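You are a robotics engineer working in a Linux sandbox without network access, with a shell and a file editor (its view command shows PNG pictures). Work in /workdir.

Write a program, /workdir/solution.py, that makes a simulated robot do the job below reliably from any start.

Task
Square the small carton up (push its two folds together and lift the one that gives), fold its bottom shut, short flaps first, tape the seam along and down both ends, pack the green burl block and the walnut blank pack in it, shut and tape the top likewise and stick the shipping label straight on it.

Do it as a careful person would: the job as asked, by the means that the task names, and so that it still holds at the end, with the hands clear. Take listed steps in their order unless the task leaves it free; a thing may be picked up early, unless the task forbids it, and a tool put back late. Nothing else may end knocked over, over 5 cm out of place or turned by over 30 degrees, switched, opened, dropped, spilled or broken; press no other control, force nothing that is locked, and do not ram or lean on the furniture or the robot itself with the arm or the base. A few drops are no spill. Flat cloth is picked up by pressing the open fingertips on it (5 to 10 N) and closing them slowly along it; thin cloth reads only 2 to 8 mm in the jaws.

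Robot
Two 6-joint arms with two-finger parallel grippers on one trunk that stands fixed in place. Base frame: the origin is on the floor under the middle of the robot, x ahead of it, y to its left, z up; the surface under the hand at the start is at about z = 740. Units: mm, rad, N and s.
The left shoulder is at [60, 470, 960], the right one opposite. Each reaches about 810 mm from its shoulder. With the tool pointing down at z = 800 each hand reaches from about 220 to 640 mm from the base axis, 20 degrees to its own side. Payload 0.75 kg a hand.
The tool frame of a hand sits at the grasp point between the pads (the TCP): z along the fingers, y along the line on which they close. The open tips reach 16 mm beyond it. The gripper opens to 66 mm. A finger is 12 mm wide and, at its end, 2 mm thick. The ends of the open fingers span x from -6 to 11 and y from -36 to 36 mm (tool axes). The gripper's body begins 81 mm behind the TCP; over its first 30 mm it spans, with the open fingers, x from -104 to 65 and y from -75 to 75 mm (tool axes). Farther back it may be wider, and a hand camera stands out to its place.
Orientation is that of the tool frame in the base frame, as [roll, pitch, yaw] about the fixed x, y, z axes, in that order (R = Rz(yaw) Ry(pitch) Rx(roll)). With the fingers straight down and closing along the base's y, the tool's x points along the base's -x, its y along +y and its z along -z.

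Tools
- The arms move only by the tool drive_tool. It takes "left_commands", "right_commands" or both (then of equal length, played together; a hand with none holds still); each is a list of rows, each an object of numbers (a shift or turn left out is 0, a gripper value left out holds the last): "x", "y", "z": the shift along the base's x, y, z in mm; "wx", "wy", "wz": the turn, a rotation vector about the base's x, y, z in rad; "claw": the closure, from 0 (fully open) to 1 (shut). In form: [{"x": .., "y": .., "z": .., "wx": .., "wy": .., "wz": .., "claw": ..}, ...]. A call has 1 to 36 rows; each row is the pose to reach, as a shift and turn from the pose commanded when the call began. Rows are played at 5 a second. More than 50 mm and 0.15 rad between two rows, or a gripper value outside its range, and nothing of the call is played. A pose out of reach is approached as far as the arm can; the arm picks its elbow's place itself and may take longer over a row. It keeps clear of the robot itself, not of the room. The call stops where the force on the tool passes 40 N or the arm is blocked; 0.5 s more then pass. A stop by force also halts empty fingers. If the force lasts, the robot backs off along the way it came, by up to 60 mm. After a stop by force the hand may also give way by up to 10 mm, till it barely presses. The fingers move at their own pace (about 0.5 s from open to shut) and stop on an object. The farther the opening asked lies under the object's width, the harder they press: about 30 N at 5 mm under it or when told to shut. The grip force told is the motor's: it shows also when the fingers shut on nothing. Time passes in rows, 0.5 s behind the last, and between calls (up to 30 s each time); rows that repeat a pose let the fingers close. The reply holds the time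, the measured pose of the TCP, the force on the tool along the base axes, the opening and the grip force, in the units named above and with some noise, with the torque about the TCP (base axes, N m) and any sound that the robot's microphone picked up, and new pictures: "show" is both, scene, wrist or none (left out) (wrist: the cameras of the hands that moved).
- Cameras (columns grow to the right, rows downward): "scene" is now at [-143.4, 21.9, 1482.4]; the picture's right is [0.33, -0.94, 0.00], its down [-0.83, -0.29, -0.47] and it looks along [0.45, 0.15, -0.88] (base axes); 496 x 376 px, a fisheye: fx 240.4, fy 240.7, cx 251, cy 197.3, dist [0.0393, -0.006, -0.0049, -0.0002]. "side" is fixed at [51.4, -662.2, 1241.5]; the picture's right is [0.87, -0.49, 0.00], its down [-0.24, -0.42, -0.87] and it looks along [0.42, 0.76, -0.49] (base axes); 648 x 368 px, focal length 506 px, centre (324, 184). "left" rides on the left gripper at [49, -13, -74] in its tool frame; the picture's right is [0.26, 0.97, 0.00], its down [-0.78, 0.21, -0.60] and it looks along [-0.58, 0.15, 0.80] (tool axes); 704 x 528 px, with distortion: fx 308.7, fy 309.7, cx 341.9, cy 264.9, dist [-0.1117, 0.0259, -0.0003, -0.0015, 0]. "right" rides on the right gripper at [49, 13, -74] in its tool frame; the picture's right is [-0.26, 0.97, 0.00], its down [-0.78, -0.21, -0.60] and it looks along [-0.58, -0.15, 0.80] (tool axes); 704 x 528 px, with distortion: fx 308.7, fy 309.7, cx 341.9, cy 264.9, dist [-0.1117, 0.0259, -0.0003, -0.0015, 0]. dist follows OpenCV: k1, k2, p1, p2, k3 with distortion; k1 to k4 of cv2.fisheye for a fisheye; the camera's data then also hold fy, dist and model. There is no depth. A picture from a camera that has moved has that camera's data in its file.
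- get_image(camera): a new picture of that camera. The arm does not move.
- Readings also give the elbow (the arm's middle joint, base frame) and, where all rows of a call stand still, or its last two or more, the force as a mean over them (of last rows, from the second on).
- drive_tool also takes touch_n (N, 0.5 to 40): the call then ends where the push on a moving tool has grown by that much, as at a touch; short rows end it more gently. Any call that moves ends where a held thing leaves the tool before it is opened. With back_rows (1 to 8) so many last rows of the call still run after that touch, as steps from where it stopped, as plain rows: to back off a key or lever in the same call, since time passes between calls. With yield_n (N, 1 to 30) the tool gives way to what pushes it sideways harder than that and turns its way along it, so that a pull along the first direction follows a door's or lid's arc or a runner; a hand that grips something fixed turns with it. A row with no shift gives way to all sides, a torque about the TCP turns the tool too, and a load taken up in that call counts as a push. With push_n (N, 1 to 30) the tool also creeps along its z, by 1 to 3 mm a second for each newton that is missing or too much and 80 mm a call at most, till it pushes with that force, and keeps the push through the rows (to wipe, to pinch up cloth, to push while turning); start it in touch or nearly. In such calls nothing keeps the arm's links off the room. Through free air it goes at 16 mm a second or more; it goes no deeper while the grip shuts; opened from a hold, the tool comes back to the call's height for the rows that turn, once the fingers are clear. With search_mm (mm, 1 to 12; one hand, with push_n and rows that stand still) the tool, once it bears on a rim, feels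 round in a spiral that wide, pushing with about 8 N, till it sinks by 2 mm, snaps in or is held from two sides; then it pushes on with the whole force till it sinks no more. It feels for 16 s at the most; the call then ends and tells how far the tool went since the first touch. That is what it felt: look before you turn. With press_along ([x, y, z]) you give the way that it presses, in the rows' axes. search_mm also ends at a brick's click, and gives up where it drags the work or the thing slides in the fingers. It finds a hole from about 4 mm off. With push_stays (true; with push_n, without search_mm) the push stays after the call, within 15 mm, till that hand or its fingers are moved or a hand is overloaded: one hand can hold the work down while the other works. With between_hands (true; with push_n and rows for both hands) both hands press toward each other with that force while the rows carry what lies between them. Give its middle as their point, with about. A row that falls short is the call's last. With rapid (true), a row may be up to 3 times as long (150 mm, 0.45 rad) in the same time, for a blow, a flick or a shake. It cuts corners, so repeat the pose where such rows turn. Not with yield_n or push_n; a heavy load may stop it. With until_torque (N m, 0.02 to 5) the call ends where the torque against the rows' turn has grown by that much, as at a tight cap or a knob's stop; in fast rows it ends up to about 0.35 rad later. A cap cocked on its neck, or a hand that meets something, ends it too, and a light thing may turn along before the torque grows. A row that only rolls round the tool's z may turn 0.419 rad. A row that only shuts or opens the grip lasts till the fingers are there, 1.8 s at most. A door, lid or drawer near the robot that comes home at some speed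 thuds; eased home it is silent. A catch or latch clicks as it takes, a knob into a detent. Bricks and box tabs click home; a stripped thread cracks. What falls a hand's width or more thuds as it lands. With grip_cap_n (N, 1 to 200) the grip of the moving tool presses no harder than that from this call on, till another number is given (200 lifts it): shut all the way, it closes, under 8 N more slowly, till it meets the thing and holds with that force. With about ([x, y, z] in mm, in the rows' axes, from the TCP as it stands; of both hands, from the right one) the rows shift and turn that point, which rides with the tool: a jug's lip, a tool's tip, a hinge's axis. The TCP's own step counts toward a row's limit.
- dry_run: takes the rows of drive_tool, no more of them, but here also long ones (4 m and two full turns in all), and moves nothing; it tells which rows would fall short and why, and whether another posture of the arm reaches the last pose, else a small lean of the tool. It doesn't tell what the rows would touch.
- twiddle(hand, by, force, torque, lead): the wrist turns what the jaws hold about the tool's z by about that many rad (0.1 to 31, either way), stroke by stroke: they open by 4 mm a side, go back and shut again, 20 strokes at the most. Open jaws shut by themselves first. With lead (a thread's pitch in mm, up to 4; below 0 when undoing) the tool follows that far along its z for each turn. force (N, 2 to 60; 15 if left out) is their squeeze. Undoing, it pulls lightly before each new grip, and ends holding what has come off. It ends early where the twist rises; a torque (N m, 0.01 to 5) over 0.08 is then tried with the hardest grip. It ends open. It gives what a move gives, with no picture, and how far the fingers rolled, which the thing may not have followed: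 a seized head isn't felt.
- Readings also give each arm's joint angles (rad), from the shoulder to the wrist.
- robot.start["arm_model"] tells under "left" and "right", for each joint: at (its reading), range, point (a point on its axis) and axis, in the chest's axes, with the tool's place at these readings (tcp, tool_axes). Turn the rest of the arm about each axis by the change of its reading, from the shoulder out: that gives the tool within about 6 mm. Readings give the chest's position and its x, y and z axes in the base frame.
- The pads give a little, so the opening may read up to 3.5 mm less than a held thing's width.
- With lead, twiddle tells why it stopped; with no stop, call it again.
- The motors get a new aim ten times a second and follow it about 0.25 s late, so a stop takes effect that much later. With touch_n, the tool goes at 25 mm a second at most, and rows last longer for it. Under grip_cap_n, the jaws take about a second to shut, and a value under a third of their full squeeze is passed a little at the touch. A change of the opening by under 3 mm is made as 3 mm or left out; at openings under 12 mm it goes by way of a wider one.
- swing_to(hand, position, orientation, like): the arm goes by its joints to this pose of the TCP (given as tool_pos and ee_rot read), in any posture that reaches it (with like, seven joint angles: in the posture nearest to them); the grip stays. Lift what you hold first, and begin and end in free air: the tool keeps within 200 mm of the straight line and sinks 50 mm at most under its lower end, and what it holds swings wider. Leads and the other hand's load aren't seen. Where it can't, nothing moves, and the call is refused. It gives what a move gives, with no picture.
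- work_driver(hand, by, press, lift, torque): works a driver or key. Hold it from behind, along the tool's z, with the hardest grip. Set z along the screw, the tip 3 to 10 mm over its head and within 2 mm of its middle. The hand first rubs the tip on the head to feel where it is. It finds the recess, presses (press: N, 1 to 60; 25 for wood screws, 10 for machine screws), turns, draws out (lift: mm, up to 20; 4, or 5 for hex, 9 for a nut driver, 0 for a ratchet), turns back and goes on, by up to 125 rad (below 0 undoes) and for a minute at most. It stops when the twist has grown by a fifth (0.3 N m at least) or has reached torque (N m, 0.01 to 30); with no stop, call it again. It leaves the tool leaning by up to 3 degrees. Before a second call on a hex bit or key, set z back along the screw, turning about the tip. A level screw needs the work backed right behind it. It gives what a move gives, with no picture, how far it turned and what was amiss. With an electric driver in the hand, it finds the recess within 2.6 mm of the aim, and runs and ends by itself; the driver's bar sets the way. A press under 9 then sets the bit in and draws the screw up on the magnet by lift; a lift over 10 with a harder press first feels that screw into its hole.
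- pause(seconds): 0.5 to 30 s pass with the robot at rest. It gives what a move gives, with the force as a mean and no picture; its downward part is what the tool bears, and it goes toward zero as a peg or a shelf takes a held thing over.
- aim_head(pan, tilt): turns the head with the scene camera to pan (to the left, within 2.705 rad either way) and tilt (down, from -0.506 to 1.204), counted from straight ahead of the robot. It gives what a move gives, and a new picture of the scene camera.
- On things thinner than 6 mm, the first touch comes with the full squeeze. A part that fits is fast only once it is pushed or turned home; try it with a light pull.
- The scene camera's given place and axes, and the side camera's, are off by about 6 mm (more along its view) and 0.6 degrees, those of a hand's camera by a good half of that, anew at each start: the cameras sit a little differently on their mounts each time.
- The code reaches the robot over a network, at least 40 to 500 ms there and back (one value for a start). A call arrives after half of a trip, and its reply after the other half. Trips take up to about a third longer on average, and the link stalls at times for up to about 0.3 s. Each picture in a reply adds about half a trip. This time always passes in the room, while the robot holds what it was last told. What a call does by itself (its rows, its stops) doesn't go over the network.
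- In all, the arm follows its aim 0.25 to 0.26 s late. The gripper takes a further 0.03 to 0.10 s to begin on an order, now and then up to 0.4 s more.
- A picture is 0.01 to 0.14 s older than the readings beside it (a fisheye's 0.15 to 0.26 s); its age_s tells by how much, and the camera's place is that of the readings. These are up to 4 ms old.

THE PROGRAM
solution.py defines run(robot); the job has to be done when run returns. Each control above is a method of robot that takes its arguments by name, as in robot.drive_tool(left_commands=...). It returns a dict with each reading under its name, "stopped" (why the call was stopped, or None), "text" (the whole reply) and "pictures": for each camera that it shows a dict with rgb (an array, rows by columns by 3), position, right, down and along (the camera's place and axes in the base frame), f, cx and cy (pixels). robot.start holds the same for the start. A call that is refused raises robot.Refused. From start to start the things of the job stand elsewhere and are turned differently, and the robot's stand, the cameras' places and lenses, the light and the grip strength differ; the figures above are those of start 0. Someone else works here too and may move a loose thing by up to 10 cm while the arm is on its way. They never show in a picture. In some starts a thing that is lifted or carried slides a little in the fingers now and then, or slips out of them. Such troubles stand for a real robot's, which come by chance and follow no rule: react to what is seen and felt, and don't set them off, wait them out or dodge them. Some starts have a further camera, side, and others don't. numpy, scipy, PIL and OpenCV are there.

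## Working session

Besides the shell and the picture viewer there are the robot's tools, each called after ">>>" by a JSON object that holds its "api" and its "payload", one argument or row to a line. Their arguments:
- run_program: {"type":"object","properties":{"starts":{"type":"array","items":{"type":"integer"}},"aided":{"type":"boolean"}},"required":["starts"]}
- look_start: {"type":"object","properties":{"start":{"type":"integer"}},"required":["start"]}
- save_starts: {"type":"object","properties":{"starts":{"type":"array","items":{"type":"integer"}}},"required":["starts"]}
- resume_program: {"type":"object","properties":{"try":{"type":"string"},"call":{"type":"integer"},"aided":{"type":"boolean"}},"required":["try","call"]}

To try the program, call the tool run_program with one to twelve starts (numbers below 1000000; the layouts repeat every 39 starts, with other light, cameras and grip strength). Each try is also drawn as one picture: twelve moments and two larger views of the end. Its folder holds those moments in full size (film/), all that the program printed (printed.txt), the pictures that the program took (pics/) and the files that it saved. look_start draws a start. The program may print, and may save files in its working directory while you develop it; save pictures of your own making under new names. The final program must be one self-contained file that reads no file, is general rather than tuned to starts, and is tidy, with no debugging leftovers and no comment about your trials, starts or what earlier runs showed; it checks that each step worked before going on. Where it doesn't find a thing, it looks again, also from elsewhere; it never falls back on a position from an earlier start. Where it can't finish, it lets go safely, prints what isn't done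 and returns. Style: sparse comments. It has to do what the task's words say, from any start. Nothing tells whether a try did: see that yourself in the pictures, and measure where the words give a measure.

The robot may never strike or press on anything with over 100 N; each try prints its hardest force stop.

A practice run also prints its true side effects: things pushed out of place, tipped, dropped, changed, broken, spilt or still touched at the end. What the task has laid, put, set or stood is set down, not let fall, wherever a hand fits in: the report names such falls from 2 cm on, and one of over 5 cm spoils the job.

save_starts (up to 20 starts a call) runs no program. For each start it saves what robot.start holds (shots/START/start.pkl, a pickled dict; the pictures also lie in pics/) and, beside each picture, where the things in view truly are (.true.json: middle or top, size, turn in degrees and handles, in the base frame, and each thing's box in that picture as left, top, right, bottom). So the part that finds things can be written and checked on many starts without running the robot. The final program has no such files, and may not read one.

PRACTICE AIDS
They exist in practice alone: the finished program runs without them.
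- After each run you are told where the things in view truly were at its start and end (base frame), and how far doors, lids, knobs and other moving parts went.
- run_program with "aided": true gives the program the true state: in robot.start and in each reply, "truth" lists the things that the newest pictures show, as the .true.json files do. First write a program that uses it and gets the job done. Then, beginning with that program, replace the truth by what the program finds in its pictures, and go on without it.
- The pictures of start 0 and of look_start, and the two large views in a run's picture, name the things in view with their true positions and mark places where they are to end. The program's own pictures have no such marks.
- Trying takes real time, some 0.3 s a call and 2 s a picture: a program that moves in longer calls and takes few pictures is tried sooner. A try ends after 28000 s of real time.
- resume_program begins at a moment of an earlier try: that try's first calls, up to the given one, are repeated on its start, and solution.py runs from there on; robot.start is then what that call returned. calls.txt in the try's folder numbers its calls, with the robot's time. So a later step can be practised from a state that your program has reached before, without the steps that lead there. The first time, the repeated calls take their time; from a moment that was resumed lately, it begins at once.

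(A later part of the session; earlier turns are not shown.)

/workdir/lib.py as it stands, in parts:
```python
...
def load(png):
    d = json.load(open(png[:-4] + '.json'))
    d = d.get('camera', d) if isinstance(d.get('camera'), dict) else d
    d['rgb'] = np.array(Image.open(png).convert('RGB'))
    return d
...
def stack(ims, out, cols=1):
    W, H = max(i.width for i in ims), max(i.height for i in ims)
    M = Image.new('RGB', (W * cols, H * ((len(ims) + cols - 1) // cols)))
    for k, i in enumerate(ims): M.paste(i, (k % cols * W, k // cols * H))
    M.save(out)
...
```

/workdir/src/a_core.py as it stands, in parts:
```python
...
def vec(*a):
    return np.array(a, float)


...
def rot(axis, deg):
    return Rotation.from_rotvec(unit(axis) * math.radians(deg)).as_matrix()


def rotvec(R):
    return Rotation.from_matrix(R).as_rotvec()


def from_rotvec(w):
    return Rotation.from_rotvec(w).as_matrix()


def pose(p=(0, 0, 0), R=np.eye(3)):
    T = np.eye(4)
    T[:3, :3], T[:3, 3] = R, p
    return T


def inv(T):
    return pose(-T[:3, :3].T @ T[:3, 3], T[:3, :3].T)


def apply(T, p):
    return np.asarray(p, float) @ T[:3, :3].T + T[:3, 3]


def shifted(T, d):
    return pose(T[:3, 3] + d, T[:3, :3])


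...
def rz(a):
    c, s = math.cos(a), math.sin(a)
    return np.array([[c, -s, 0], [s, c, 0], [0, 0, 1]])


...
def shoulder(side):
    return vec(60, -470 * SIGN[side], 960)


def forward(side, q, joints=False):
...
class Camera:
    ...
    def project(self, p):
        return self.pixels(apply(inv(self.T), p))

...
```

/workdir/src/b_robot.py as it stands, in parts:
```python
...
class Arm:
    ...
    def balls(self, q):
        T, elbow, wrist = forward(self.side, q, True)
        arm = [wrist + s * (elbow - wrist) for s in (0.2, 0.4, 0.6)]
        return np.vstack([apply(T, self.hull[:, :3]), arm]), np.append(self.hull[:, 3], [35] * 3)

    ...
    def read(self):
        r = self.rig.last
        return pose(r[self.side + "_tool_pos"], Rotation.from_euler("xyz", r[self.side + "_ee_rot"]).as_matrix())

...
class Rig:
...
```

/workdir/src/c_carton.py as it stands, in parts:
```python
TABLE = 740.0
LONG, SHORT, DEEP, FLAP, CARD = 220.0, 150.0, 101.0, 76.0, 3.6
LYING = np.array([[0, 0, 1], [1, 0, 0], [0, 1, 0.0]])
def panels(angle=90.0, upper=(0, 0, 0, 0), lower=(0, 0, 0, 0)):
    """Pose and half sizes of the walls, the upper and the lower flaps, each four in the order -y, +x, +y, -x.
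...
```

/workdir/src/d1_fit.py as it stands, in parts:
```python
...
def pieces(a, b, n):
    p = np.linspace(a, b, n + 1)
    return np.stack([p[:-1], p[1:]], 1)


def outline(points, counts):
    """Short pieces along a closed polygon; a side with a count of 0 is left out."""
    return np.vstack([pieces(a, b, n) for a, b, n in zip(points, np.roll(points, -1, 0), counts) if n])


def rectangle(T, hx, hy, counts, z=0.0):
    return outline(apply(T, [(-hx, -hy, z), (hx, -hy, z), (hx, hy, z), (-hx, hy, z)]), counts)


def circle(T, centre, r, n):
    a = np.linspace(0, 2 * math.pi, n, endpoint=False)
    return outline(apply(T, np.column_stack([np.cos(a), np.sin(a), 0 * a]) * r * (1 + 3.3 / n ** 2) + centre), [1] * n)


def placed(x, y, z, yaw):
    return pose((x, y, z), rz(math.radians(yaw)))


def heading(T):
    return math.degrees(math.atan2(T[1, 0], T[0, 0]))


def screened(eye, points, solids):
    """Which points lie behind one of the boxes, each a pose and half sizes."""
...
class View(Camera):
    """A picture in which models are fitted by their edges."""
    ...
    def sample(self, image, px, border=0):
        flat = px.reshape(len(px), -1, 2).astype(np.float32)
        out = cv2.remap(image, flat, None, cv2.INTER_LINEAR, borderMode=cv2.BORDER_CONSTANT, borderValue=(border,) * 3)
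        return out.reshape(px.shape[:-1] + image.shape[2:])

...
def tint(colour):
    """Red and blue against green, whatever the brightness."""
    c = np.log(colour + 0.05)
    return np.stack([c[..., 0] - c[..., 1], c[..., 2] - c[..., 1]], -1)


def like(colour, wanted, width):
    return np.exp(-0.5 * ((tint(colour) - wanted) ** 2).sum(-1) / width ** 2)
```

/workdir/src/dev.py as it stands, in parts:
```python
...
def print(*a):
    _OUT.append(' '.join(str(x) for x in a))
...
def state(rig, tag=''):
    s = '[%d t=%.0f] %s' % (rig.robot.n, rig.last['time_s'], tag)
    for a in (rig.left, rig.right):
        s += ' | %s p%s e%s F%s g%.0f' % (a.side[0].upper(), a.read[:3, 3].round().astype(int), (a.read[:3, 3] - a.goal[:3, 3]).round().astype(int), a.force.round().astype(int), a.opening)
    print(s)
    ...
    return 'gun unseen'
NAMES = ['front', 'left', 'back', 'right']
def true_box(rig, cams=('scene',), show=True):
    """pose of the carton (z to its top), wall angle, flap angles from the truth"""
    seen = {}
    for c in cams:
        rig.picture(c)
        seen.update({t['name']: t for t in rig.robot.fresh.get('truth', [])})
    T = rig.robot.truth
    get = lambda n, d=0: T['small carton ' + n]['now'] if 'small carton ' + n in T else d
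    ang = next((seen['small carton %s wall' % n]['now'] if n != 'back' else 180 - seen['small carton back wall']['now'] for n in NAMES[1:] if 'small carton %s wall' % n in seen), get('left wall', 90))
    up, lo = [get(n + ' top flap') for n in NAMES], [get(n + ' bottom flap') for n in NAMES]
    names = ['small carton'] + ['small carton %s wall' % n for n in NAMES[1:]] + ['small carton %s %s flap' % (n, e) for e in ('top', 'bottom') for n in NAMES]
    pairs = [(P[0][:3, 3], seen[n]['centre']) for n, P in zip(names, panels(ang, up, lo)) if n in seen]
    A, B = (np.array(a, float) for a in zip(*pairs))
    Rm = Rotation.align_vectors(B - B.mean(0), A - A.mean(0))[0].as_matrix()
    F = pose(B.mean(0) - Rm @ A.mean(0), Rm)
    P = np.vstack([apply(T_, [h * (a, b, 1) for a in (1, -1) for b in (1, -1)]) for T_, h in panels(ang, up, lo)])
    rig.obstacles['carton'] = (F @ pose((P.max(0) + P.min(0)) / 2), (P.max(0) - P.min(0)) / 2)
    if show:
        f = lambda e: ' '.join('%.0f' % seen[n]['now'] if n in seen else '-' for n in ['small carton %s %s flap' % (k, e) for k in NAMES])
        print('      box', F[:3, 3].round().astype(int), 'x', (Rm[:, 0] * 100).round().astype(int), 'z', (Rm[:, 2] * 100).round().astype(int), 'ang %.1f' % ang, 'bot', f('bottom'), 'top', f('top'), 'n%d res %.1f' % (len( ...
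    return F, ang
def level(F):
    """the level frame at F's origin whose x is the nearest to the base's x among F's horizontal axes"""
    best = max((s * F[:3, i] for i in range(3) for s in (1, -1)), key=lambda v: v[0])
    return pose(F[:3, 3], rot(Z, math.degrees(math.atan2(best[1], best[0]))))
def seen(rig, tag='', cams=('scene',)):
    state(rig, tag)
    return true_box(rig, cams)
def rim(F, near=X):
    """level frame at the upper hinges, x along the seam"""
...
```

```bash
cd /workdir && cat > src/d2_eyes.py <<'E'


PLATFORM = np.array([(-240, -605, 833), (180, -605, 833), (180, 605, 833), (-240, 605, 833)], float)
WOOD, GREY, RED, ORANGE = vec(0, 0), vec(-0.18, 0.31), vec(0.83, 0.13), vec(0.26, -0.57)
BLOCKS = {"green burl block": (vec(120, 45, 34), vec(-0.75, -0.03), 0.2), "walnut blank pack": (vec(130, 44, 22), vec(0.23, -0.11), 0.07)}
LABEL, LABEL_Z = vec(114, 76), 815.0
ROLL = vec(39, 8, 29)
CELL = 4.0


def grid(us, vs):
    return np.array([(u, v) for u in us for v in vs], float)


def ring(centre, r):
    a = np.linspace(0, 2 * math.pi, 10, endpoint=False)
    return np.column_stack([np.cos(a), np.sin(a)]) * r + centre


def white(colour):
    return like(colour, GREY, 0.15) * np.clip((colour.mean(-1) - 1.05) / 0.25, 0, 1)


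def match(view, z, area, turns, marks, pad=70):
    """The place and turn at which a pattern shows best in a level plane, and how well (0 to 1).

    A mark holds a map over the picture, the points where it is high and those where it is low."""
    xs, ys = (np.arange(a - pad * CELL, b + pad * CELL, CELL) for a, b in area)
    px = view.project(np.stack([*np.meshgrid(xs, ys, indexing="ij"), np.full((len(xs), len(ys)), z)], -1))
    maps = [view.sample(m.astype(np.float32), px) for m, _, _ in marks]
    best = (-1.0,)
    for yaw in turns:
        def mean(m, points):
            cells = np.rint(np.reshape(points, (-1, 2)) @ rz(math.radians(yaw))[:2, :2].T / CELL).astype(int) + pad
            return sum(m[i:i + len(xs) - 2 * pad, j:j + len(ys) - 2 * pad] for i, j in cells) / max(len(cells), 1)

        score = np.prod([np.clip(mean(m, high) - mean(m, low), 0, 1) + 0.1 for m, (_, high, low) in zip(maps, marks)], 0)
        i, j = np.unravel_index(score.argmax(), score.shape)
        best = max(best, (score[i, j] ** (1 / len(marks)) - 0.1, xs[i + pad], ys[j + pad], yaw))
    return best[1:], best[0]


def find_table_edge(view):
    xs, ys = np.arange(200, 400, 2.0), np.arange(-600, 200, 10.0)
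    colour = np.median(view.sample(view.image, view.project(np.stack([*np.meshgrid(xs, ys, indexing="ij"), np.full((len(xs), len(ys)), TABLE)], -1))), 1)
    return xs[np.argmax((like(colour, WOOD, 0.1) > 0.5) & (colour.mean(1) > 0.78))]


def find_block(view, name, floor, area=((200, 640), (-350, 520))):
    size, shade, width = BLOCKS[name]
    hx, hy, h = size / (2, 2, 1)
    own, light = like(view.image, shade, width) * (view.image.mean(2) > 0.3), white(view.image)
    ends = grid((hx - 32, hx - 20, hx - 8), (-12, 0, 12))
    guess, score = match(view, floor + h, area, range(-90, 90, 10),
                         [(own, ends, []), (own, -ends, []), (light, grid((-10, 0, 10), (-12, 0, 12)), grid((-10, 10), (-34, 34)))], 20)
    if score < 0.35:
        return None

    def model(x):
        T = placed(*x[:2], floor, x[2])
        edges = np.vstack([rectangle(T, hx, hy, (5, 2, 5, 2), z) for z in (0, h)] + [pieces(*apply(T, [(s * hx, t * hy, 0), (s * hx, t * hy, h)]), 1) for s, t in grid((-1, 1), (-1, 1))])
        return edges, np.ones(len(edges)), [(shifted(T, h / 2 * Z), size / 2 - 1)]

    x, found = view.fit(model, guess, (5, 5, 6), lambda a, b: np.maximum(like(a, shade, width * 1.5), like(b, shade, width * 1.5)) * 0.5)
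    return placed(*x[:2], floor, x[2]) if found > 0.25 else None


def find_label(view):
    light = white(view.image)
    dark = like(view.image, GREY, 0.12) * (view.image.mean(2) < 0.9)
    hx, hy = LABEL / 2
    side = grid((-20, 0, 20, 40), (hy + 9,))
    guess, score = match(view, LABEL_Z, ((380, 760), (-200, 450)), range(-70, 71, 5),
                         [(light, grid((-50, -25, 0, 25, 50), (-32, 0, 32)), []), (dark, side, []), (dark, side * (1, -1), []), (dark, grid((hx + 12,), (-25, 0, 25)), [])], 24)
    if score < 0.35:
        return None

    def model(x):
        edges = rectangle(placed(*x[:2], LABEL_Z, x[2]), hx, hy, (4, 3, 4, 3))
        return edges, np.ones(len(edges)), []

    x, found = view.fit(model, guess, (5, 5, 5), lambda a, b: np.clip(np.log((b.mean(-1) + 0.05) / (a.mean(-1) + 0.05)), 0, 1) * (a.mean(-1) < 1.2) * 0.2)
    return placed(*x[:2], LABEL_Z, x[2]) if found > 0.4 else None


def gun_edges(T):
    roll, hub = [circle(T, ROLL + z * Z, 54, 12) for z in (-24, 24)], circle(T, ROLL + 25 * Z, 38, 10)
    handle = [rectangle(T @ pose((-87, -17, 29)), 66, 11, (4, 0, 4, 1), z) for z in (-12, 12)]
    edges = np.vstack([*roll, hub, *handle])
    solids = [(T @ pose(ROLL, rot(Z, t)), vec(49, 19, 23)) for t in (0, 45, 90, 135)] + [(T @ pose((-87, -17, 29)), vec(65, 10, 11))]
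    return edges, np.ones(len(edges)), solids


def gun_colour(a, b):
    return np.max([like(c, shade, 0.2) for c in (a, b) for shade in (RED, ORANGE)], 0) * 0.3


def find_gun(view):
    red, orange = like(view.image, RED, 0.25), like(view.image, ORANGE, 0.2)
    along = np.arange(-140, -30, 15)
    guess, score = match(view, TABLE + 48, ((220, 680), (-950, -100)), range(-180, 180, 8),
                         [(red, ring(ROLL[:2], 26), []), (orange, ring(ROLL[:2], 47), []), (red, grid(along, (-17,)), grid(along, (-45, 11)))], 42)
    if score < 0.35:
        return None
    x, found = view.fit(lambda x: gun_edges(placed(*x[:2], TABLE, x[2])), guess, (5, 5, 5), gun_colour)
    return placed(*x[:2], TABLE, x[2]) if found > 0.3 else None


def find_flat(view):
    """The frame of the flat carton: under the middle of the wall that lies on the table, y toward the left fold."""
    woody = like(view.image, WOOD, 0.15) > 0.5
    light = np.where(woody, np.clip(np.log(view.image.mean(2) + 0.01), -0.25, 0.25), 0) * 7
    hx, left, right = DEEP / 2 + FLAP, LONG / 2, -LONG / 2 - SHORT
    xs, ys = np.linspace(-hx + 12, hx - 12, 12), np.linspace(right + 12, left - 12, 16)
    marks = [(light, grid(xs, (y - 9 * s,)), grid(xs, (y + 9 * s,))) for y, s in ((left, 1), (right, -1))]
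    marks += [(light, grid((s * (hx - 9),), ys), grid((s * (hx + 9),), ys)) for s in (1, -1)]
    guess, score = match(view, TABLE + 7, ((280, 600), (-400, 120)), np.arange(-60, 61, 2.5), marks, 76)

    def model(x):
        T = placed(*x[:2], TABLE, x[2])
        edges = outline(apply(T, [(-hx, right, 12), (hx, right, 12), (hx, left, 7), (-hx, left, 7)]), (6, 8, 6, 8))
        return edges, np.ones(len(edges)), []

    x, found = view.fit(model, guess, (5, 5, 2), lambda a, b: like(b, WOOD, 0.1) * (b.mean(-1) > a.mean(-1)) * 1.5)
    return placed(*x[:2], TABLE, x[2]) if score > 0.2 and found > 0.4 else None


class Eyes:
    def __init__(self, rig):
        self.rig, self.mount = rig, np.eye(4)

    def view(self, picture):
        """The picture with its colours measured against the table's and the arms blanked out."""
        view = View(picture, self.mount)
        spots = np.column_stack([grid(range(310, 540, 8), range(-700, 200, 8)), np.full(29 * 113, TABLE)])
        view.image /= np.median(view.sample(view.image, view.project(spots[None]))[0], 0)
        arms = np.zeros(view.hidden.shape, np.uint8)
        for arm in (self.rig.left, self.rig.right):
            _, elbow, wrist = forward(arm.side, arm.q, True)
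            p, r = arm.balls(arm.q)
            links = np.vstack([np.linspace(shoulder(arm.side), elbow, 9), np.linspace(elbow, wrist, 9)])
            for c, size in zip(np.vstack([p, links]), np.append(r + 22, [55] * 18)):
                cv2.circle(arms, tuple(map(int, view.project(c))), int(size * view.K[0, 0] / np.linalg.norm(c - view.T[:3, 3])) + 1, 1, -1)
        grey = (tint(view.image)[..., 1] > 0.15) & (view.image.mean(2) < 1.1) | (view.image.mean(2) < 0.25)
        view.hidden = ((arms > 0) & grey | (ndimage.maximum_filter(view.rgb.max(2), 3) < 12)).astype(np.float32)
        return view

    def calibrate(self, picture):
        """Find how the head camera sits on its mount from the outline of the robot's own platform."""
        view, edges = self.view(picture), outline(PLATFORM, (10, 30, 10, 30))
        shade = np.median(view.sample(view.image, view.project(pieces((100, -300, 833), (100, 300, 833), 30))).reshape(-1, 3), 0)

        def offset(x):
            return pose(x[:3], from_rotvec(np.radians(x[3:])))

        def gate(a, b):
            level = np.exp(-(np.log(b.mean(-1) / shade.mean() + 1e-3) / 0.5) ** 4)
            return level * like(b, tint(shade), 0.07) * np.clip((tint(b) - tint(a))[..., 1] / 0.06, 0, 1)

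        x, found = view.fit(lambda x: (apply(view.T @ inv(view.T @ offset(x)), edges), np.ones(len(edges)), []), np.zeros(6), (4, 4, 7, 0.5, 0.5, 0.5), gate, 4)
        self.mount = self.mount @ offset(x)
        return found > 0.6
E
cat > plib.py <<'E'
from lib import *
import time
for f in ('b_robot','c_carton','d1_fit','d2_eyes'): exec(open('/workdir/src/%s.py'%f).read())
class Fake:
    def __init__(s,st): s.start=st
def shot(s):
    st=pickle.load(open(f'shots/{s}/start.pkl','rb')); return Eyes(Rig(Fake(st))),st['pictures']['scene'],{t['name']:t for t in json.load(open(f'shots/{s}/pics/000_scene.true.json'))['things']}
def draw(view,edges,p,half=60,sc=5,solids=None):
    u,v=view.project(np.array(p,float)).astype(int); rgb=view.rgb.copy(); rgb[view.hidden>0]//=2; rgb[view.hidden>0,2]+=60
    im=Image.fromarray(rgb).crop((u-half,v-half,u+half,v+half)).resize((int(2*half*sc),)*2,Image.BICUBIC); d=ImageDraw.Draw(im)
    if solids is not None: edges=edges[~screened(view.T[:3,3],edges.mean(1),solids)]
    for a,b in (view.project(edges)-(u-half,v-half)+.5)*sc: d.line([*(a*.8+b*.2),*(a*.2+b*.8)],fill=(0,255,255))
    return im
E
cat > q7.py <<'E'
from plib import *
E={};ims=[]
for s in range(39):
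    eyes,pic,T=shot(s); tilt=math.asin(-pic['along'][2])
    cal=tilt>0.9 and eyes.calibrate(pic)
    t0=time.time(); v=eyes.view(pic); out='%d %s edge %d'%(s,'cal' if cal else '   ',find_table_edge(v))
    def err(n,A,dy=0,mod=180):
        if n not in T: return ' | ?' if A is None else ' | (%s)'%A[:2,3]
        if A is None: return ' | %s NONE'%n[:5]
        e=np.r_[A[:2,3]-T[n]['centre'][:2],(heading(A)-T[n]['yaw']-dy+mod/2)%mod-mod/2]
        if cal: E.setdefault(n,[]).append(e)
        return ' | %s'%e
    for n in BLOCKS: out+=err(n,find_block(v,n,TABLE))
    out+=err('shipping label',find_label(v),90)+err('small carton',find_flat(v),90)
    G=find_gun(v); out+=' gun '+('%s %.0f'%(G[:2,3].round(),heading(G)) if G is not None else 'NONE')
    if G is not None and len(ims)<6 and cal: e,_,so=gun_edges(G); ims.append(draw(v,e,G[:3,3]+20*Z,40,6,so))
    print(out,'%.1fs'%(time.time()-t0))
for n,e in E.items(): print(n,np.median(e,0),np.std(e,0))
stack(ims,'v/a.png',3)
E
python3 q7.py
```

```text
0 cal edge 264 | [0.8 1.6 0.8] | [ 1.6  2.  -0.7] | [ 1.  1. -0.] | [ 2.5 -0.2 -0.1] gun [ 508. -323.] -7 0.3s
1 cal edge 230 | [2.6 0.9 1.9] | [ 2.8 -0.5 -1.4] | [ 1.3  0.  -0. ] | [ 2.6 -1.1  0.2] gun [ 430. -543.] 5 0.3s
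2     edge 270 | [5.4 8.7 0.6] | [ 5.6  8.5 -0.9] | shipp NONE | [7.7 4.6 1. ] gun [ 463. -394.] -8 0.3s
3     edge 222 | [3.7 7.9 0.1] | [ 3.4  8.1 -1.1] | [4.3 8.9 2.8] | [1.4 5.1 0.2] gun [ 426. -536.] 5 0.3s
4 cal edge 264 | [1.7 1.9 1.1] | [2.8 2.8 0.2] | shipp NONE | [3.  0.3 0.8] gun [ 481. -543.] 5 0.3s
5     edge 312 | [ 3.4  5.4 -1.3] | [5.8 6.3 0.2] | [4.2 5.  0. ] | [1.  6.7 0.5] gun [ 524. -434.] 5 0.3s
6 cal edge 264 | [ 1.8 -0.6 -1.7] | [1.6 0.9 0.8] | shipp NONE | ([484.  -96.7]) gun [ 446. -502.] 14 0.3s
7     edge 218 | [-5.2  6.6 -0.8] | [-5.7  7.   0.3] | [-8.4  4.  -0.1] | [-5.9  7.9  1. ] gun [ 482. -491.] 31 0.3s
8 cal edge 264 | [ 2.6 -0.8 -0.1] | [ 2.8 -1.  -0. ] | [ 2.3 -2.1 -2.1] | [ 0.9 -1.1  0.8] gun [ 478. -493.] 5 0.3s
9     edge 300 | [-9.8 16.2 -0.6] | [-9.7 17.1 -0.1] | shipp NONE | [-10.5  15.6   1. ] gun [ 639. -467.] -6 0.3s
10 cal edge 230 | [ 2.8  0.7 -1.4] | [ 2.8  0.4 -0.7] | [ 1.5 -0.1  2.5] | [ 4.4 -1.5 -0.3] gun [ 466. -496.] -13 0.3s
11     edge 272 | [ 7.4 -3.7 -0. ] | [ 5.8 -4.1 -0.7] | [ 4.9 -1.6 -0.1] | [ 9. -4.  1.] gun [ 545. -515.] -6 0.3s
12     edge 228 | [-3.5 13.2  2.5] | [-4.  11.8  1.3] | [-6.8 17.1  1.4] | [-2.  16.1  2.2] gun [ 437. -478.] 7 0.3s
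13     edge 252 | [-14.9  10.9   1.8] | [-16.6  11.2   0.8] | [-18.  11.   2.] | [-14.1  11.9   1.3] gun [ 481. -441.] 13 0.3s
14     edge 268 | [ 5.9  0.5 -0.8] | [9.8 1.6 0.2] | shipp NONE | [ 7.4 -5.6  0.4] gun [ 501. -416.] -0 0.3s
15     edge 260 | [-3.8 -6.9 -0.1] | [-5.1 -5.3 -1. ] | [-3.7 -4.8 -1. ] | [-4.1 -8.8  0.6] gun [ 470. -494.] 19 0.3s
16     edge 258 | [ -6.6 -16.7   0.5] | [ -8.6 -16.7   0.3] | shipp NONE | [ -5.2 -21.1   1. ] gun [ 523. -407.] 1 0.3s
17 cal edge 264 | [ 2.2 -0.4 -1. ] | [ 3.8 -0.7 -0.4] | shipp NONE | [ 2.  -1.8  0.9] gun [ 564. -572.] 17 0.3s
18     edge 266 | [ 3.5 -0.8  0.7] | [ 5.4 -0.8 -0.8] | [ 4.4 -0.8 -2.4] | [ 1.3 -1.7  0.8] gun [ 460. -445.] 6 0.3s
19     edge 260 | [-2.9 -2.1 -0.3] | [-1.4 -1.7 -0.3] | shipp NONE | [-3.1 -4.1  1.1] gun [ 517. -501.] -14 0.3s
20 cal edge 226 | [ 2.8  1.  -0.9] | [ 4.   0.6 -1. ] | [3.6 1.7 0.9] | [84.4  2.9 -0.9] gun [ 460. -364.] 20 0.3s
21     edge 272 | [ 4.4 -3.1  2.1] | [ 3.  -4.1  1.2] | [ 4.4 -2.3  0.8] | [11.5 -3.7  0. ] gun [ 544. -482.] 16 0.3s
22     edge 240 | [19.4 -5.7  1.3] | [20.6 -4.4  0.5] | [20.5 -6.8 -0.5] | [15.8 -8.4 -0.1] gun [ 396. -635.] 4 0.3s
23 cal edge 264 | [ 0.8  1.1 -0.7] | [1.5 1.6 1.2] | [-0.   0.5  1.1] | [0.3 1.7 1.3] gun [ 549. -553.] -4 0.3s
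24 cal edge 264 | [ 2.2 -0.1 -0.9] | [ 0.5  1.3 -1. ] | [2.5 0.9 0.4] | [ 2.4 -1.2 -0.1] gun [ 569. -424.] -7 0.3s
25     edge 262 | [-0.8 -3.1  0.6] | [-1.7 -3.9 -0.2] | shipp NONE | [ 0.1 -4.   0.5] gun [ 515. -587.] 20 0.3s
26 cal edge 232 | [ 2.3 -0.   0.4] | [ 2.8  1.1 -0.4] | [0.6 0.9 0. ] | [ 2.1 -2.   1. ] gun [ 453. -565.] 22 0.3s
27     edge 218 | [-8.4  6.6  0.8] | [-11.    5.6  -0. ] | shipp NONE | [-7.3  8.5  0.8] gun [ 443. -525.] -1 0.3s
28     edge 256 | [-4.5 -0.3 -0.8] | [-4.4  0.8  0.6] | [-8.7 -0.  -2.1] | [-7.2 11.5 -0. ] gun [ 466. -531.] 5 0.3s
29 cal edge 264 | [1.4 2.1 1. ] | [ 4.6  2.1 -1. ] | [ 2.7  1.2 -0.1] | [3.3 1.6 0.2] gun [ 457. -514.] 23 0.3s
30     edge 254 | [-5.9 -3.7 -1.2] | [-1.5 -6.9  0.4] | shipp NONE | [-10.   -9.2  -0.5] gun [ 505. -683.] 3 0.3s
31 cal edge 264 | [2.4 2.8 1.3] | [ 2.9  1.3 -0.1] | [ 4.1  2.  -0.8] | [ 2.6 -0.4 -0.2] gun [ 481. -449.] 13 0.3s
32     edge 256 | [-8.5  6.   0.7] | [-8.7  7.2  0.3] | [-7.3  7.4 -0.3] | [-7.4  5.   0.8] gun [ 499. -389.] 30 0.3s
33 cal edge 230 | [4.5 2.2 0.3] | [4.5 4.  0.9] | shipp NONE | [ 4.3 -1.2  0.3] gun [ 488. -478.] 26 0.3s
34 cal edge 230 | [ 3.1  1.  -0.2] | [4.  1.2 0. ] | shipp NONE | [ 2.8 -1.1  1. ] gun [ 412. -492.] -16 0.3s
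35     edge 264 | [ 1.1 11.   0.3] | [ 1.  10.   0.2] | [ 0.8 11.9  2. ] | ([ 521.4 -220.5]) gun [ 468. -604.] 9 0.3s
36 cal edge 230 | [4.1 2.3 0.3] | [4.  2.4 1. ] | [6.3 2.1 0.9] | [6.9 0.3 0.1] gun [ 455. -515.] -18 0.3s
37     edge 252 | [-7.9  1.4 -1.2] | [-6.6  0.3 -0.2] | [-7.5 -0.7  1.2] | [-9.7 -0.6 -0.1] gun [ 525. -553.] 17 0.3s
38 cal edge 230 | [ 2.3 -0.  -0.9] | [3.1 0.2 1.5] | [ 2.7 -1.  -1. ] | [ 2.9 -0.8  0.5] gun [ 428. -492.] 5 0.3s
green burl block [ 2.3  1.  -0.1] [0.9 1.1 1. ]
walnut blank pack [ 2.8  1.2 -0.1] [1.1 1.3 0.9]
shipping label [ 2.4  0.9 -0. ] [1.7 1.2 1.1]
small carton [ 2.7 -0.9  0.3] [19.8  1.3  0.6]
```

```bash
cd /workdir && python3 - <<'E'
from plib import *
eyes,pic,T=shot(20); eyes.calibrate(pic); v=eyes.view(pic); C=find_flat(v)
a=Image.open('v/a.png').resize((1080,720))
im=draw(v,rectangle(C@pose((0,-75,0)),126,185,(5,5,5,5)),C[:3,3]-75*Y,80,4.5)
M=Image.new('RGB',(1800,720)); M.paste(a,(0,0)); M.paste(im,(1080,0)); M.save('v/b.png')
E
```

```text
(no output)
```

View /workdir/v/b.png

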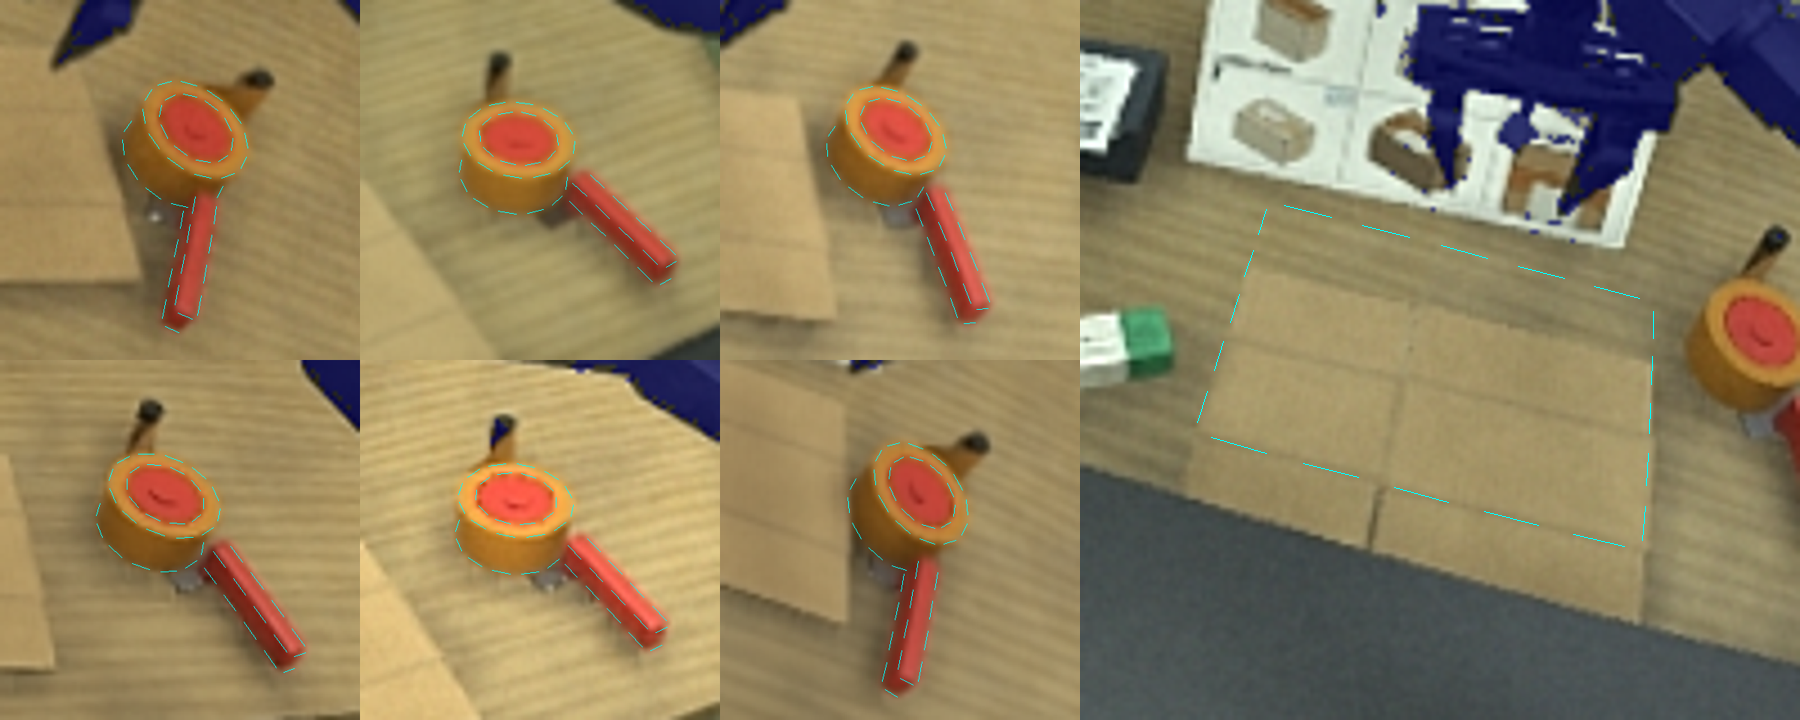

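```bash
cd /workdir && python3 - <<'E'
s=open('src/d2_eyes.py').read()
s=s.replace("[(-240, -605, 833), (180, -605, 833), (180, 605, 833), (-240, 605, 833)]","[(-242, -605, 833), (178, -605, 833), (178, 605, 833), (-242, 605, 833)]")
a=s.index("    light = np.where(woody"); b=s.index("    guess, score = match(view, TABLE + 7")
s=s[:a]+'''    light = np.where(woody, np.clip(np.log(view.image.mean(2) + 0.01) + 2 * tint(view.image)[..., 0], -0.2, 0.3), 0) * 6
    hx, left, right = DEEP / 2 + FLAP, LONG / 2, -LONG / 2 - SHORT
    xs, ys, band = np.linspace(-hx + 12, hx - 12, 10), np.linspace(right + 12, left - 12, 14), vec(7, 14, 30)
    marks = [(light, grid(part, y - s * band), grid(part, y + s * band)) for y, s in ((left, 1), (right, -1)) for part in np.split(xs, 2)]
    marks += [(light, grid(s * (hx - band), ys), grid(s * (hx + band), ys)) for s in (1, -1)]
'''+s[b:]
s=s.replace("np.arange(-60, 61, 2.5), marks, 76)","np.arange(-60, 61, 2.5), marks, 82)")
s=s.replace('''class Eyes:''','''def find_carton(view, box, spread=(12, 12, 5), walls=4, flaps=12):
    """The carton near its expected state, and how well its edges were found."""
    spread = np.concatenate([spread, [walls, 1], np.broadcast_to(flaps, 4)])
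    x, found = view.fit(lambda x: Carton(box.stance, x).edges(), box.state, spread,
                        lambda a, b: np.maximum(like(a, WOOD, 0.12), like(b, WOOD, 0.12)), 4)
    return Carton(box.stance, x), found


class Eyes:''')
open('src/d2_eyes.py','w').write(s)
s=open('src/c_carton.py').read()
s+='''

class Carton:
    """It lies on a long wall, stands on its open flaps, or stands on its shut bottom.

    The state holds x, y, yaw, the walls' angle, a rise and the four upper flaps' angles."""

    def __init__(self, stance, state):
        self.stance, self.state = stance, np.array(state, float)
        x, y, self.yaw, self.angle, rise = self.state[:5]
        self.flaps = self.state[5:]
        self.base = placed(x, y, TABLE + rise, self.yaw)
        a = math.radians(self.angle)
        self.frame = self.base @ {"lying": pose((0, -SHORT / 2 * math.cos(a), CARD + SHORT / 2 * math.sin(a)), LYING),
                                  "on flaps": pose((FLAP + DEEP / 2) * Z), "on bottom": pose((CARD + DEEP / 2) * Z)}[stance]
        self.rim = shifted(self.frame, DEEP / 2 * Z)
        self.lower = np.full(4, 90.0 if stance == "on bottom" else 0.0)
        self.panels = [(self.frame @ T, half) for T, half in panels(self.angle, self.flaps, self.lower)]

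    @staticmethod
    def at(stance, T, flaps=(0, 0, 0, 0), angle=90):
        return Carton(stance, (*T[:2, 3], heading(T), angle, 0, *flaps))

    def bounds(self):
        p = apply(inv(self.base), np.vstack([apply(T, CORNERS * half) for T, half in self.panels]))
        return self.base @ pose((p.max(0) + p.min(0)) / 2), (p.max(0) - p.min(0)) / 2

    def edges(self):
        edges, weights = [], []
        for i, (T, (hx, hy, _)) in enumerate(self.panels[:8 if self.stance == "on bottom" else 12]):
            n, wall = 4 if i % 2 else 6, i < 4
            edges.append(rectangle(T, hx + CARD / 2 * wall, hy + CARD / 2 * wall, (n, 3, n, 0) if wall else (0, 2, n, 2)))
            if wall:
                weights += [abs(self.lower[i]) > 15] * n + [1] * 3 + [abs(self.flaps[i]) > 15] * n
            else:
                weights += [0.6] * 2 + [1] * n + [0.6] * 2
        return np.vstack(edges), np.array(weights, float), [(T, vec(hx - 2, hy - 2 + 2 * (i < 4), 0.4)) for i, (T, (hx, hy, _)) in enumerate(self.panels)]
'''
open('src/c_carton.py','w').write(s)
s=open('plib.py').read()
s+='''
NAMES = ['front', 'left', 'back', 'right']
def truth_carton(seen, mem):
    get = lambda n, d=0: mem['small carton ' + n]['now'] if 'small carton ' + n in mem else d
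    ang = next((seen['small carton %s wall' % n]['now'] if n != 'back' else 180 - seen['small carton back wall']['now'] for n in NAMES[1:] if 'small carton %s wall' % n in seen), get('left wall', 90))
    up, lo = [get(n + ' top flap') for n in NAMES], [get(n + ' bottom flap') for n in NAMES]
    names = ['small carton'] + ['small carton %s wall' % n for n in NAMES[1:]] + ['small carton %s %s flap' % (n, e) for e in ('top', 'bottom') for n in NAMES]
    pairs = [(P[0][:3, 3], seen[n]['centre']) for n, P in zip(names, panels(ang, up, lo)) if n in seen]
    if len(pairs) < 4: return None
    A, B = (np.array(a, float) for a in zip(*pairs))
    Rm = Rotation.align_vectors(B - B.mean(0), A - A.mean(0))[0].as_matrix()
    F = pose(B.mean(0) - Rm @ A.mean(0), Rm)
    if F[2, 1] > 0.99:
        C = F @ pose((-75 * math.cos(math.radians(ang)) * -1, 0, 0), LYING.T)
        return Carton('lying', (*C[:2, 3], heading(C), ang, 0, *up))
    if F[2, 2] < -0.99:
        C = F @ pose(R=rot(Y, 180)); return Carton('on flaps', (*F[:2, 3], heading(C), 180 - ang, F[2, 3] - 866.5, lo[0], lo[3], lo[2], lo[1]))
    if F[2, 2] > 0.99: return Carton('on bottom', (*F[:2, 3], heading(F), ang, F[2, 3] - 794.1, *up))
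def frames(run, cam='scene'):
    run = glob.glob('/workdir/runs/%s*/' % run)[0]
    log = pickle.load(open(run + 'log.pkl', 'rb')); files = sorted(glob.glob(run + 'pics/*_%s.png' % cam), key=lambda f: int(f.split('/')[-1].split('_')[0]))
    ents = []; last = None; mem = {}
    for e in log:
        r = e['reply']
        if 'left_tool_pos' in r: last = r
        seen = {t['name']: t for t in r.get('truth', [])}; mem = {**mem, **seen}
        if cam in e['pics']: ents.append((e, last, seen, mem))
    for f, (e, last, seen, mem) in zip(files[-len(ents):], ents):
        if last: yield f, e, last, seen, mem
'''
open('plib.py','w').write(s)
E
python3 q7.py | tail -22 | cut -c1-150 | grep -E "^(20|28|21|36|gr|wa|sh|sm)"
cat > q8.py <<'E'
from plib import *
eyes,pic,T=shot(32); print(eyes.calibrate(pic), eyes.mount[:3,3], np.degrees(rotvec(eyes.mount[:3,:3])))
rng=np.random.default_rng(1); ims=[]
for run in sys.argv[1:]:
  for f,e,last,seen,mem in frames(run):
    tb=truth_carton(seen,mem)
    if tb is None: continue
    eyes.rig.last=last; v=eyes.view(load(f))
    g=Carton(tb.stance,tb.state+rng.uniform(-1,1,9)*(15,15,6,4,0,12,12,12,12)); t=time.time()
    b,q=find_carton(v,g); err=b.state-tb.state
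    print(run,f[-13:-10],tb.stance[-5:],tb.state.round().astype(int),'err',err.round().astype(int),'%.2f %.1fs'%(q,time.time()-t))
    if np.abs(err[:3]).max()>4.5 and len(ims)<8: ed,w,so=b.edges(); ims.append(draw(v,ed[w>0],b.frame[:3,3]+30*Z,60,3.6,so))
if ims: stack(ims,'v/a.png',4)
E
python3 q8.py 042 048 061 064
```

```text
21     edge 272 | [ 4.4 -3.1  2.1] | [ 3.  -4.1  1.2] | [ 4.4 -2.3  0.8] | [12.  -3.7 -0.2] gun [ 544. -482.] 16 0.3s
28     edge 256 | [-4.5 -0.3 -0.8] | [-4.4  0.8  0.6] | [-8.7 -0.  -2.1] | [-7.  11.5  0. ] gun [ 466. -531.] 5 0.3s
36 cal edge 228 | [1.7 2.2 0.3] | [2.  2.7 1. ] | [4.  2.2 0.3] | [4.1 0.8 0.1] gun [ 451. -514.] -18 0.3s
green burl block [0.3 0.9 0.4] [0.9 1.1 0.9]
walnut blank pack [0.7 1.6 0.4] [1.1 1.5 0.7]
shipping label [-0.2  0.8 -0. ] [1.8 1.3 0.8]
small carton [ 0.6 -0.7  0.3] [5.4 1.3 0.7]
True [ 1.3 -0.6  4.7] [ 0.3  0.5 -0. ]
042 064 lying [367 -71   6  88   0   0   0   0   0] err [ 3  4  0 -2  0 -2  9 -1 -5] 0.77 0.1s
042 070 lying [365 -58   6  79   0   0   0   0   0] err [ 3  2  0 -1  1 -5  5 -1  1] 0.83 0.1s
042 074 flaps [ 379 -103  -94   92   45    0    0    0    0] err [ 1  2 -3 -1  0  1 -8 -6  3] 0.70 0.1s
042 077 flaps [ 381 -104  -94   93    4    0    0    0    0] err [ 2  0 -1 -1  0  1 -3 -5  2] 0.78 0.1s
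042 079 flaps [ 380 -104  -94   93    0    0    0    0    0] err [ 2 -1  0  0  0  1  2 -3 -2] 0.79 0.1s
048 133 flaps [380 -97 -95  93   0   0  94   0  92] err [ 4 -2  1  0  0  2  1 -2 15] 0.77 0.1s
048 137 flaps [378 -98 -95  93   0  -1  88   0  88] err [ 4 -1  1 -1  0  1 -5 -3  7] 0.74 0.1s
048 141 flaps [ 350 -115   -2   93    0    0   87    0   87] err [ 2 -1  0  0  0 -4 -3 -2 -1] 0.80 0.1s
048 144 flaps [ 357 -113   -3   92   -1   42   88   40   88] err [ 2  1  1  1  0 -2 13 -1 -1] 0.81 0.1s
048 147 flaps [ 357 -113   -3   92   -1   90   90   86   90] err [  0  -3  -2   0   0  17  -7  -8 -13] 0.73 0.1s
048 150 flaps [ 357 -114   -3   92   -1   90   90   45   90] err [ 1 -3 -1  0  0 -6 -6 -4 -2] 0.80 0.1s
061 258 flaps [ 409 -103  -28   90   -1   90   90   90   90] err [ 1 -3  0  2  0 31 -1 -3 -1] 0.58 0.1s
061 269 flaps [ 408 -101  -28   90   -1   90   90   90   90] err [  0   0   0  -2   1  32   8 -31 -11] 0.67 0.1s
061 274 flaps [ 408 -101  -28   90    0   90   90   90   90] err [  1  -2   0   2   0 -16 -23  -3   5] 0.59 0.1s
061 278 ottom [ 362 -102   -1   90   97    1    0    0    0] err [ 1 -3  0 -3  0  7 -3 19 -2] 0.72 0.1s
061 281 ottom [ 364 -103   -1   90   -1    1    0    0    0] err [-1 -2  0 -1  0 -1 -6 -3  1] 0.82 0.1s
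061 283 ottom [ 364 -102   -1   90   -1    1    0    0    0] err [-2 -1  0  0  0 -2 -5 -1  1] 0.82 0.1s
061 286 ottom [ 361  -95    0   90   -1  -99    0 -102    0] err [-1 -2  0 -1  0  8 -5  8  0] 0.85 0.1s
061 288 ottom [362 -94  -1  90  -1 -52   0 -54   0] err [-1 -1  0  0  0 -2 -5  2  0] 0.84 0.1s
064 291 ottom [365 -97  -2  90  -1   0   0   0   0] err [-1  0  1  1  0  0 -4  0  1] 0.80 0.1s
064 295 ottom [346 -66   2  90  -1  -1   0   0   0] err [-1  0  0  1  0 -3 -4 -1  0] 0.84 0.1s
064 299 ottom [342 -63   2  90  -1 -68   0 -56   0] err [ 0 -2  0  1  0  0 -4  0 -1] 0.86 0.1s
064 301 ottom [344 -61   1  90  -1 -34   0 -27   0] err [-1 -2  0 -1  0  2 -4  1  0] 0.87 0.1s
064 307 ottom [344 -60   1  90  -1 -34   0 -27   0] err [-1 -2  0 -1  0  1 -5  1  0] 0.85 0.1s
064 310 ottom [344 -60   1  90  -1 -34   0 -27   0] err [-2 -2  0 -1  0  1 -5  0  0] 0.84 0.1s
064 314 ottom [344 -61   1  90  -1 -34   0 -27   0] err [-2 -1  0 -1  0  1 -4  1  0] 0.85 0.1s
064 317 ottom [344 -61   1  90  -1 -34   0 -27   0] err [-1 -2  0  0  0  3 -3 -4  0] 0.85 0.1s
064 320 ottom [344 -61   1  90  -1 -34   0 -27   0] err [ 0 -1  0 -1  0  2 -3 -3  0] 0.86 0.1s
064 324 ottom [344 -61   1  90  -1 -34   0 -27   0] err [-1 -1  0  0  0  2 -5 -3  1] 0.85 0.1s
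064 332 ottom [344 -61   1  90  -1 -34   0 -27   0] err [ 0 -2  0  0  0  1 -3 -4  1] 0.84 0.1s
064 335 ottom [344 -61   1  90  -1 -34   0 -27   0] err [ 0 -1  0  0  0  2 -3 -3  0] 0.83 0.1s
064 339 ottom [344 -61   1  90  -1 -34   0 -27   0] err [-1 -2  0 -1  0  2 -4 -3  1] 0.87 0.1s
064 345 ottom [344 -59   1  90  -1 -27   0 -27   0] err [-1 -2  0 -1  0  1 -4 -4  1] 0.86 0.1s
064 349 ottom [357 -80 -35  90  -1 -29   0 -27   0] err [ 1  0  0  1  0  1 -3  2  1] 0.83 0.1s
064 353 ottom [357 -80 -35  90  -1 -29  37 -27  47] err [ 2  1  1  1  0  1 -2 -5 -2] 0.80 0.1s
064 356 ottom [358 -78 -35  90  -1 -29 147 -27 145] err [  0  -1   0   0   0   2   5  -2 -16] 0.86 0.1s
064 359 ottom [357 -78 -35  90  -1 -29  89 -27  88] err [ 2  0  1  0  0  0 -2  2  3] 0.84 0.1s
064 363 ottom [361 -76 -36  90  -2  47  89  36  88] err [ 1 -2  0  2  0 -3  8 -3  5] 0.72 0.1s
064 366 ottom [361 -76 -36  90  -2  90  90  90  90] err [ -2  -2  -2  -3   0   6   2   4 -13] 0.70 0.1s
064 368 ottom [360 -76 -36  90  -3  90  90  90  90] err [ -2  -2  -2  -2   0   6   5   2 -15] 0.69 0.1s
064 375 ottom [360 -76 -36  90  -3  90  90  90  90] err [ 0 -2 -1  0  0 -9 -5 -3  9] 0.78 0.1s
```

```bash
cd /workdir
python3 - <<'E'
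import pickle,glob,re,collections
C=collections.Counter(); K=collections.Counter(); ex={}
for f in glob.glob('runs/*/log.pkl'):
    for e in pickle.load(open(f,'rb')):
        r=e['reply']
        if r.get('stopped'): k=re.sub(r'[-\d.]+','#',r['stopped']); C[k]+=1; ex[k]=(f[5:8],e['n'],r['stopped'])
        for k in r:
            if not k.startswith(('left_','right_')): kk=re.sub(r'[-\d.]+','#',k); K[kk]+=1; ex[kk]=str(r[k])[:150]
for k,n in C.most_common(): print(n,ex[k])
for k,n in K.most_common(): print(n,k[:100],'=>',ex[k][:120] if n<1500 else '')
E
```

```text
68 ('026', 30, "stopped in row 1 (right hand): the force on the tool changed by as much as was asked; the commanded pose now lies on the row's line, as far along as the tool got")
63 ('026', 29, "stopped in row 1 (left hand): the force on the tool changed by as much as was asked; the commanded pose now lies on the row's line, as far along as the tool got")
15 ('022', 46, 'stopped in row 4 (right hand): the force on the tool passed its limit at 43 N (the readings are from after the stop); the commanded pose is now the measured one')
9 ('010', 12, 'stopped in row 2 (left hand): the force on the tool passed its limit at 40 N (the readings are from after the stop); the commanded pose is now the measured one')
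6 ('015', 47, 'stopped in row 9 (right hand): the arm was blocked; the commanded pose is now the measured one')
3 ('019', 5, 'stopped in row 8 (right hand): the held thing left the tool; the commanded pose is now the measured one')
2 ('065', 41, 'stopped in row 7 (left hand): the held thing left the tool; the commanded pose is now the measured one')
2 ('026', 33, 'stopped in row 10 (right hand): the arm was blocked (hand on something outside); the commanded pose is now the measured one')
2 ('063', 67, 'stopped in row 6 (left hand): the arm was blocked (hand on the other arm); the commanded pose is now the measured one')
1 ('063', 69, 'stopped in row 6 (right hand): the arm was blocked (hand on the other arm); the commanded pose is now the measured one')
2537 stopped => 
2537 text => 
2508 truth => 
1649 time_s => 
1649 chest position => 
1649 chest axes => 
1649 head pan, tilt => 
1284 right joints allow a turn about the tool's z of => [5.76, -0.175]
934 left joints allow a turn about the tool's z of => [3.142, -2.793]
888 taken => 
320 stops so far => 3
95 stopped in row # (right hand) => the arm was blocked (hand on the other arm); the commanded pose is now the measured one
76 stopped in row # (left hand) => the arm was blocked (hand on the other arm); the commanded pose is now the measured one
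17 heard => snap
6 right hand out of reach, approached as far as the arm can => row 1 (row 1: the arm can't take that pose from this posture; short by 27.0 mm and 0.14 rad)
5 left hand out of reach, approached as far as the arm can => row 1 (row 1: joint 2 at its end (1 is at the shoulder); short by 6.0 mm and 0.0 rad)
```

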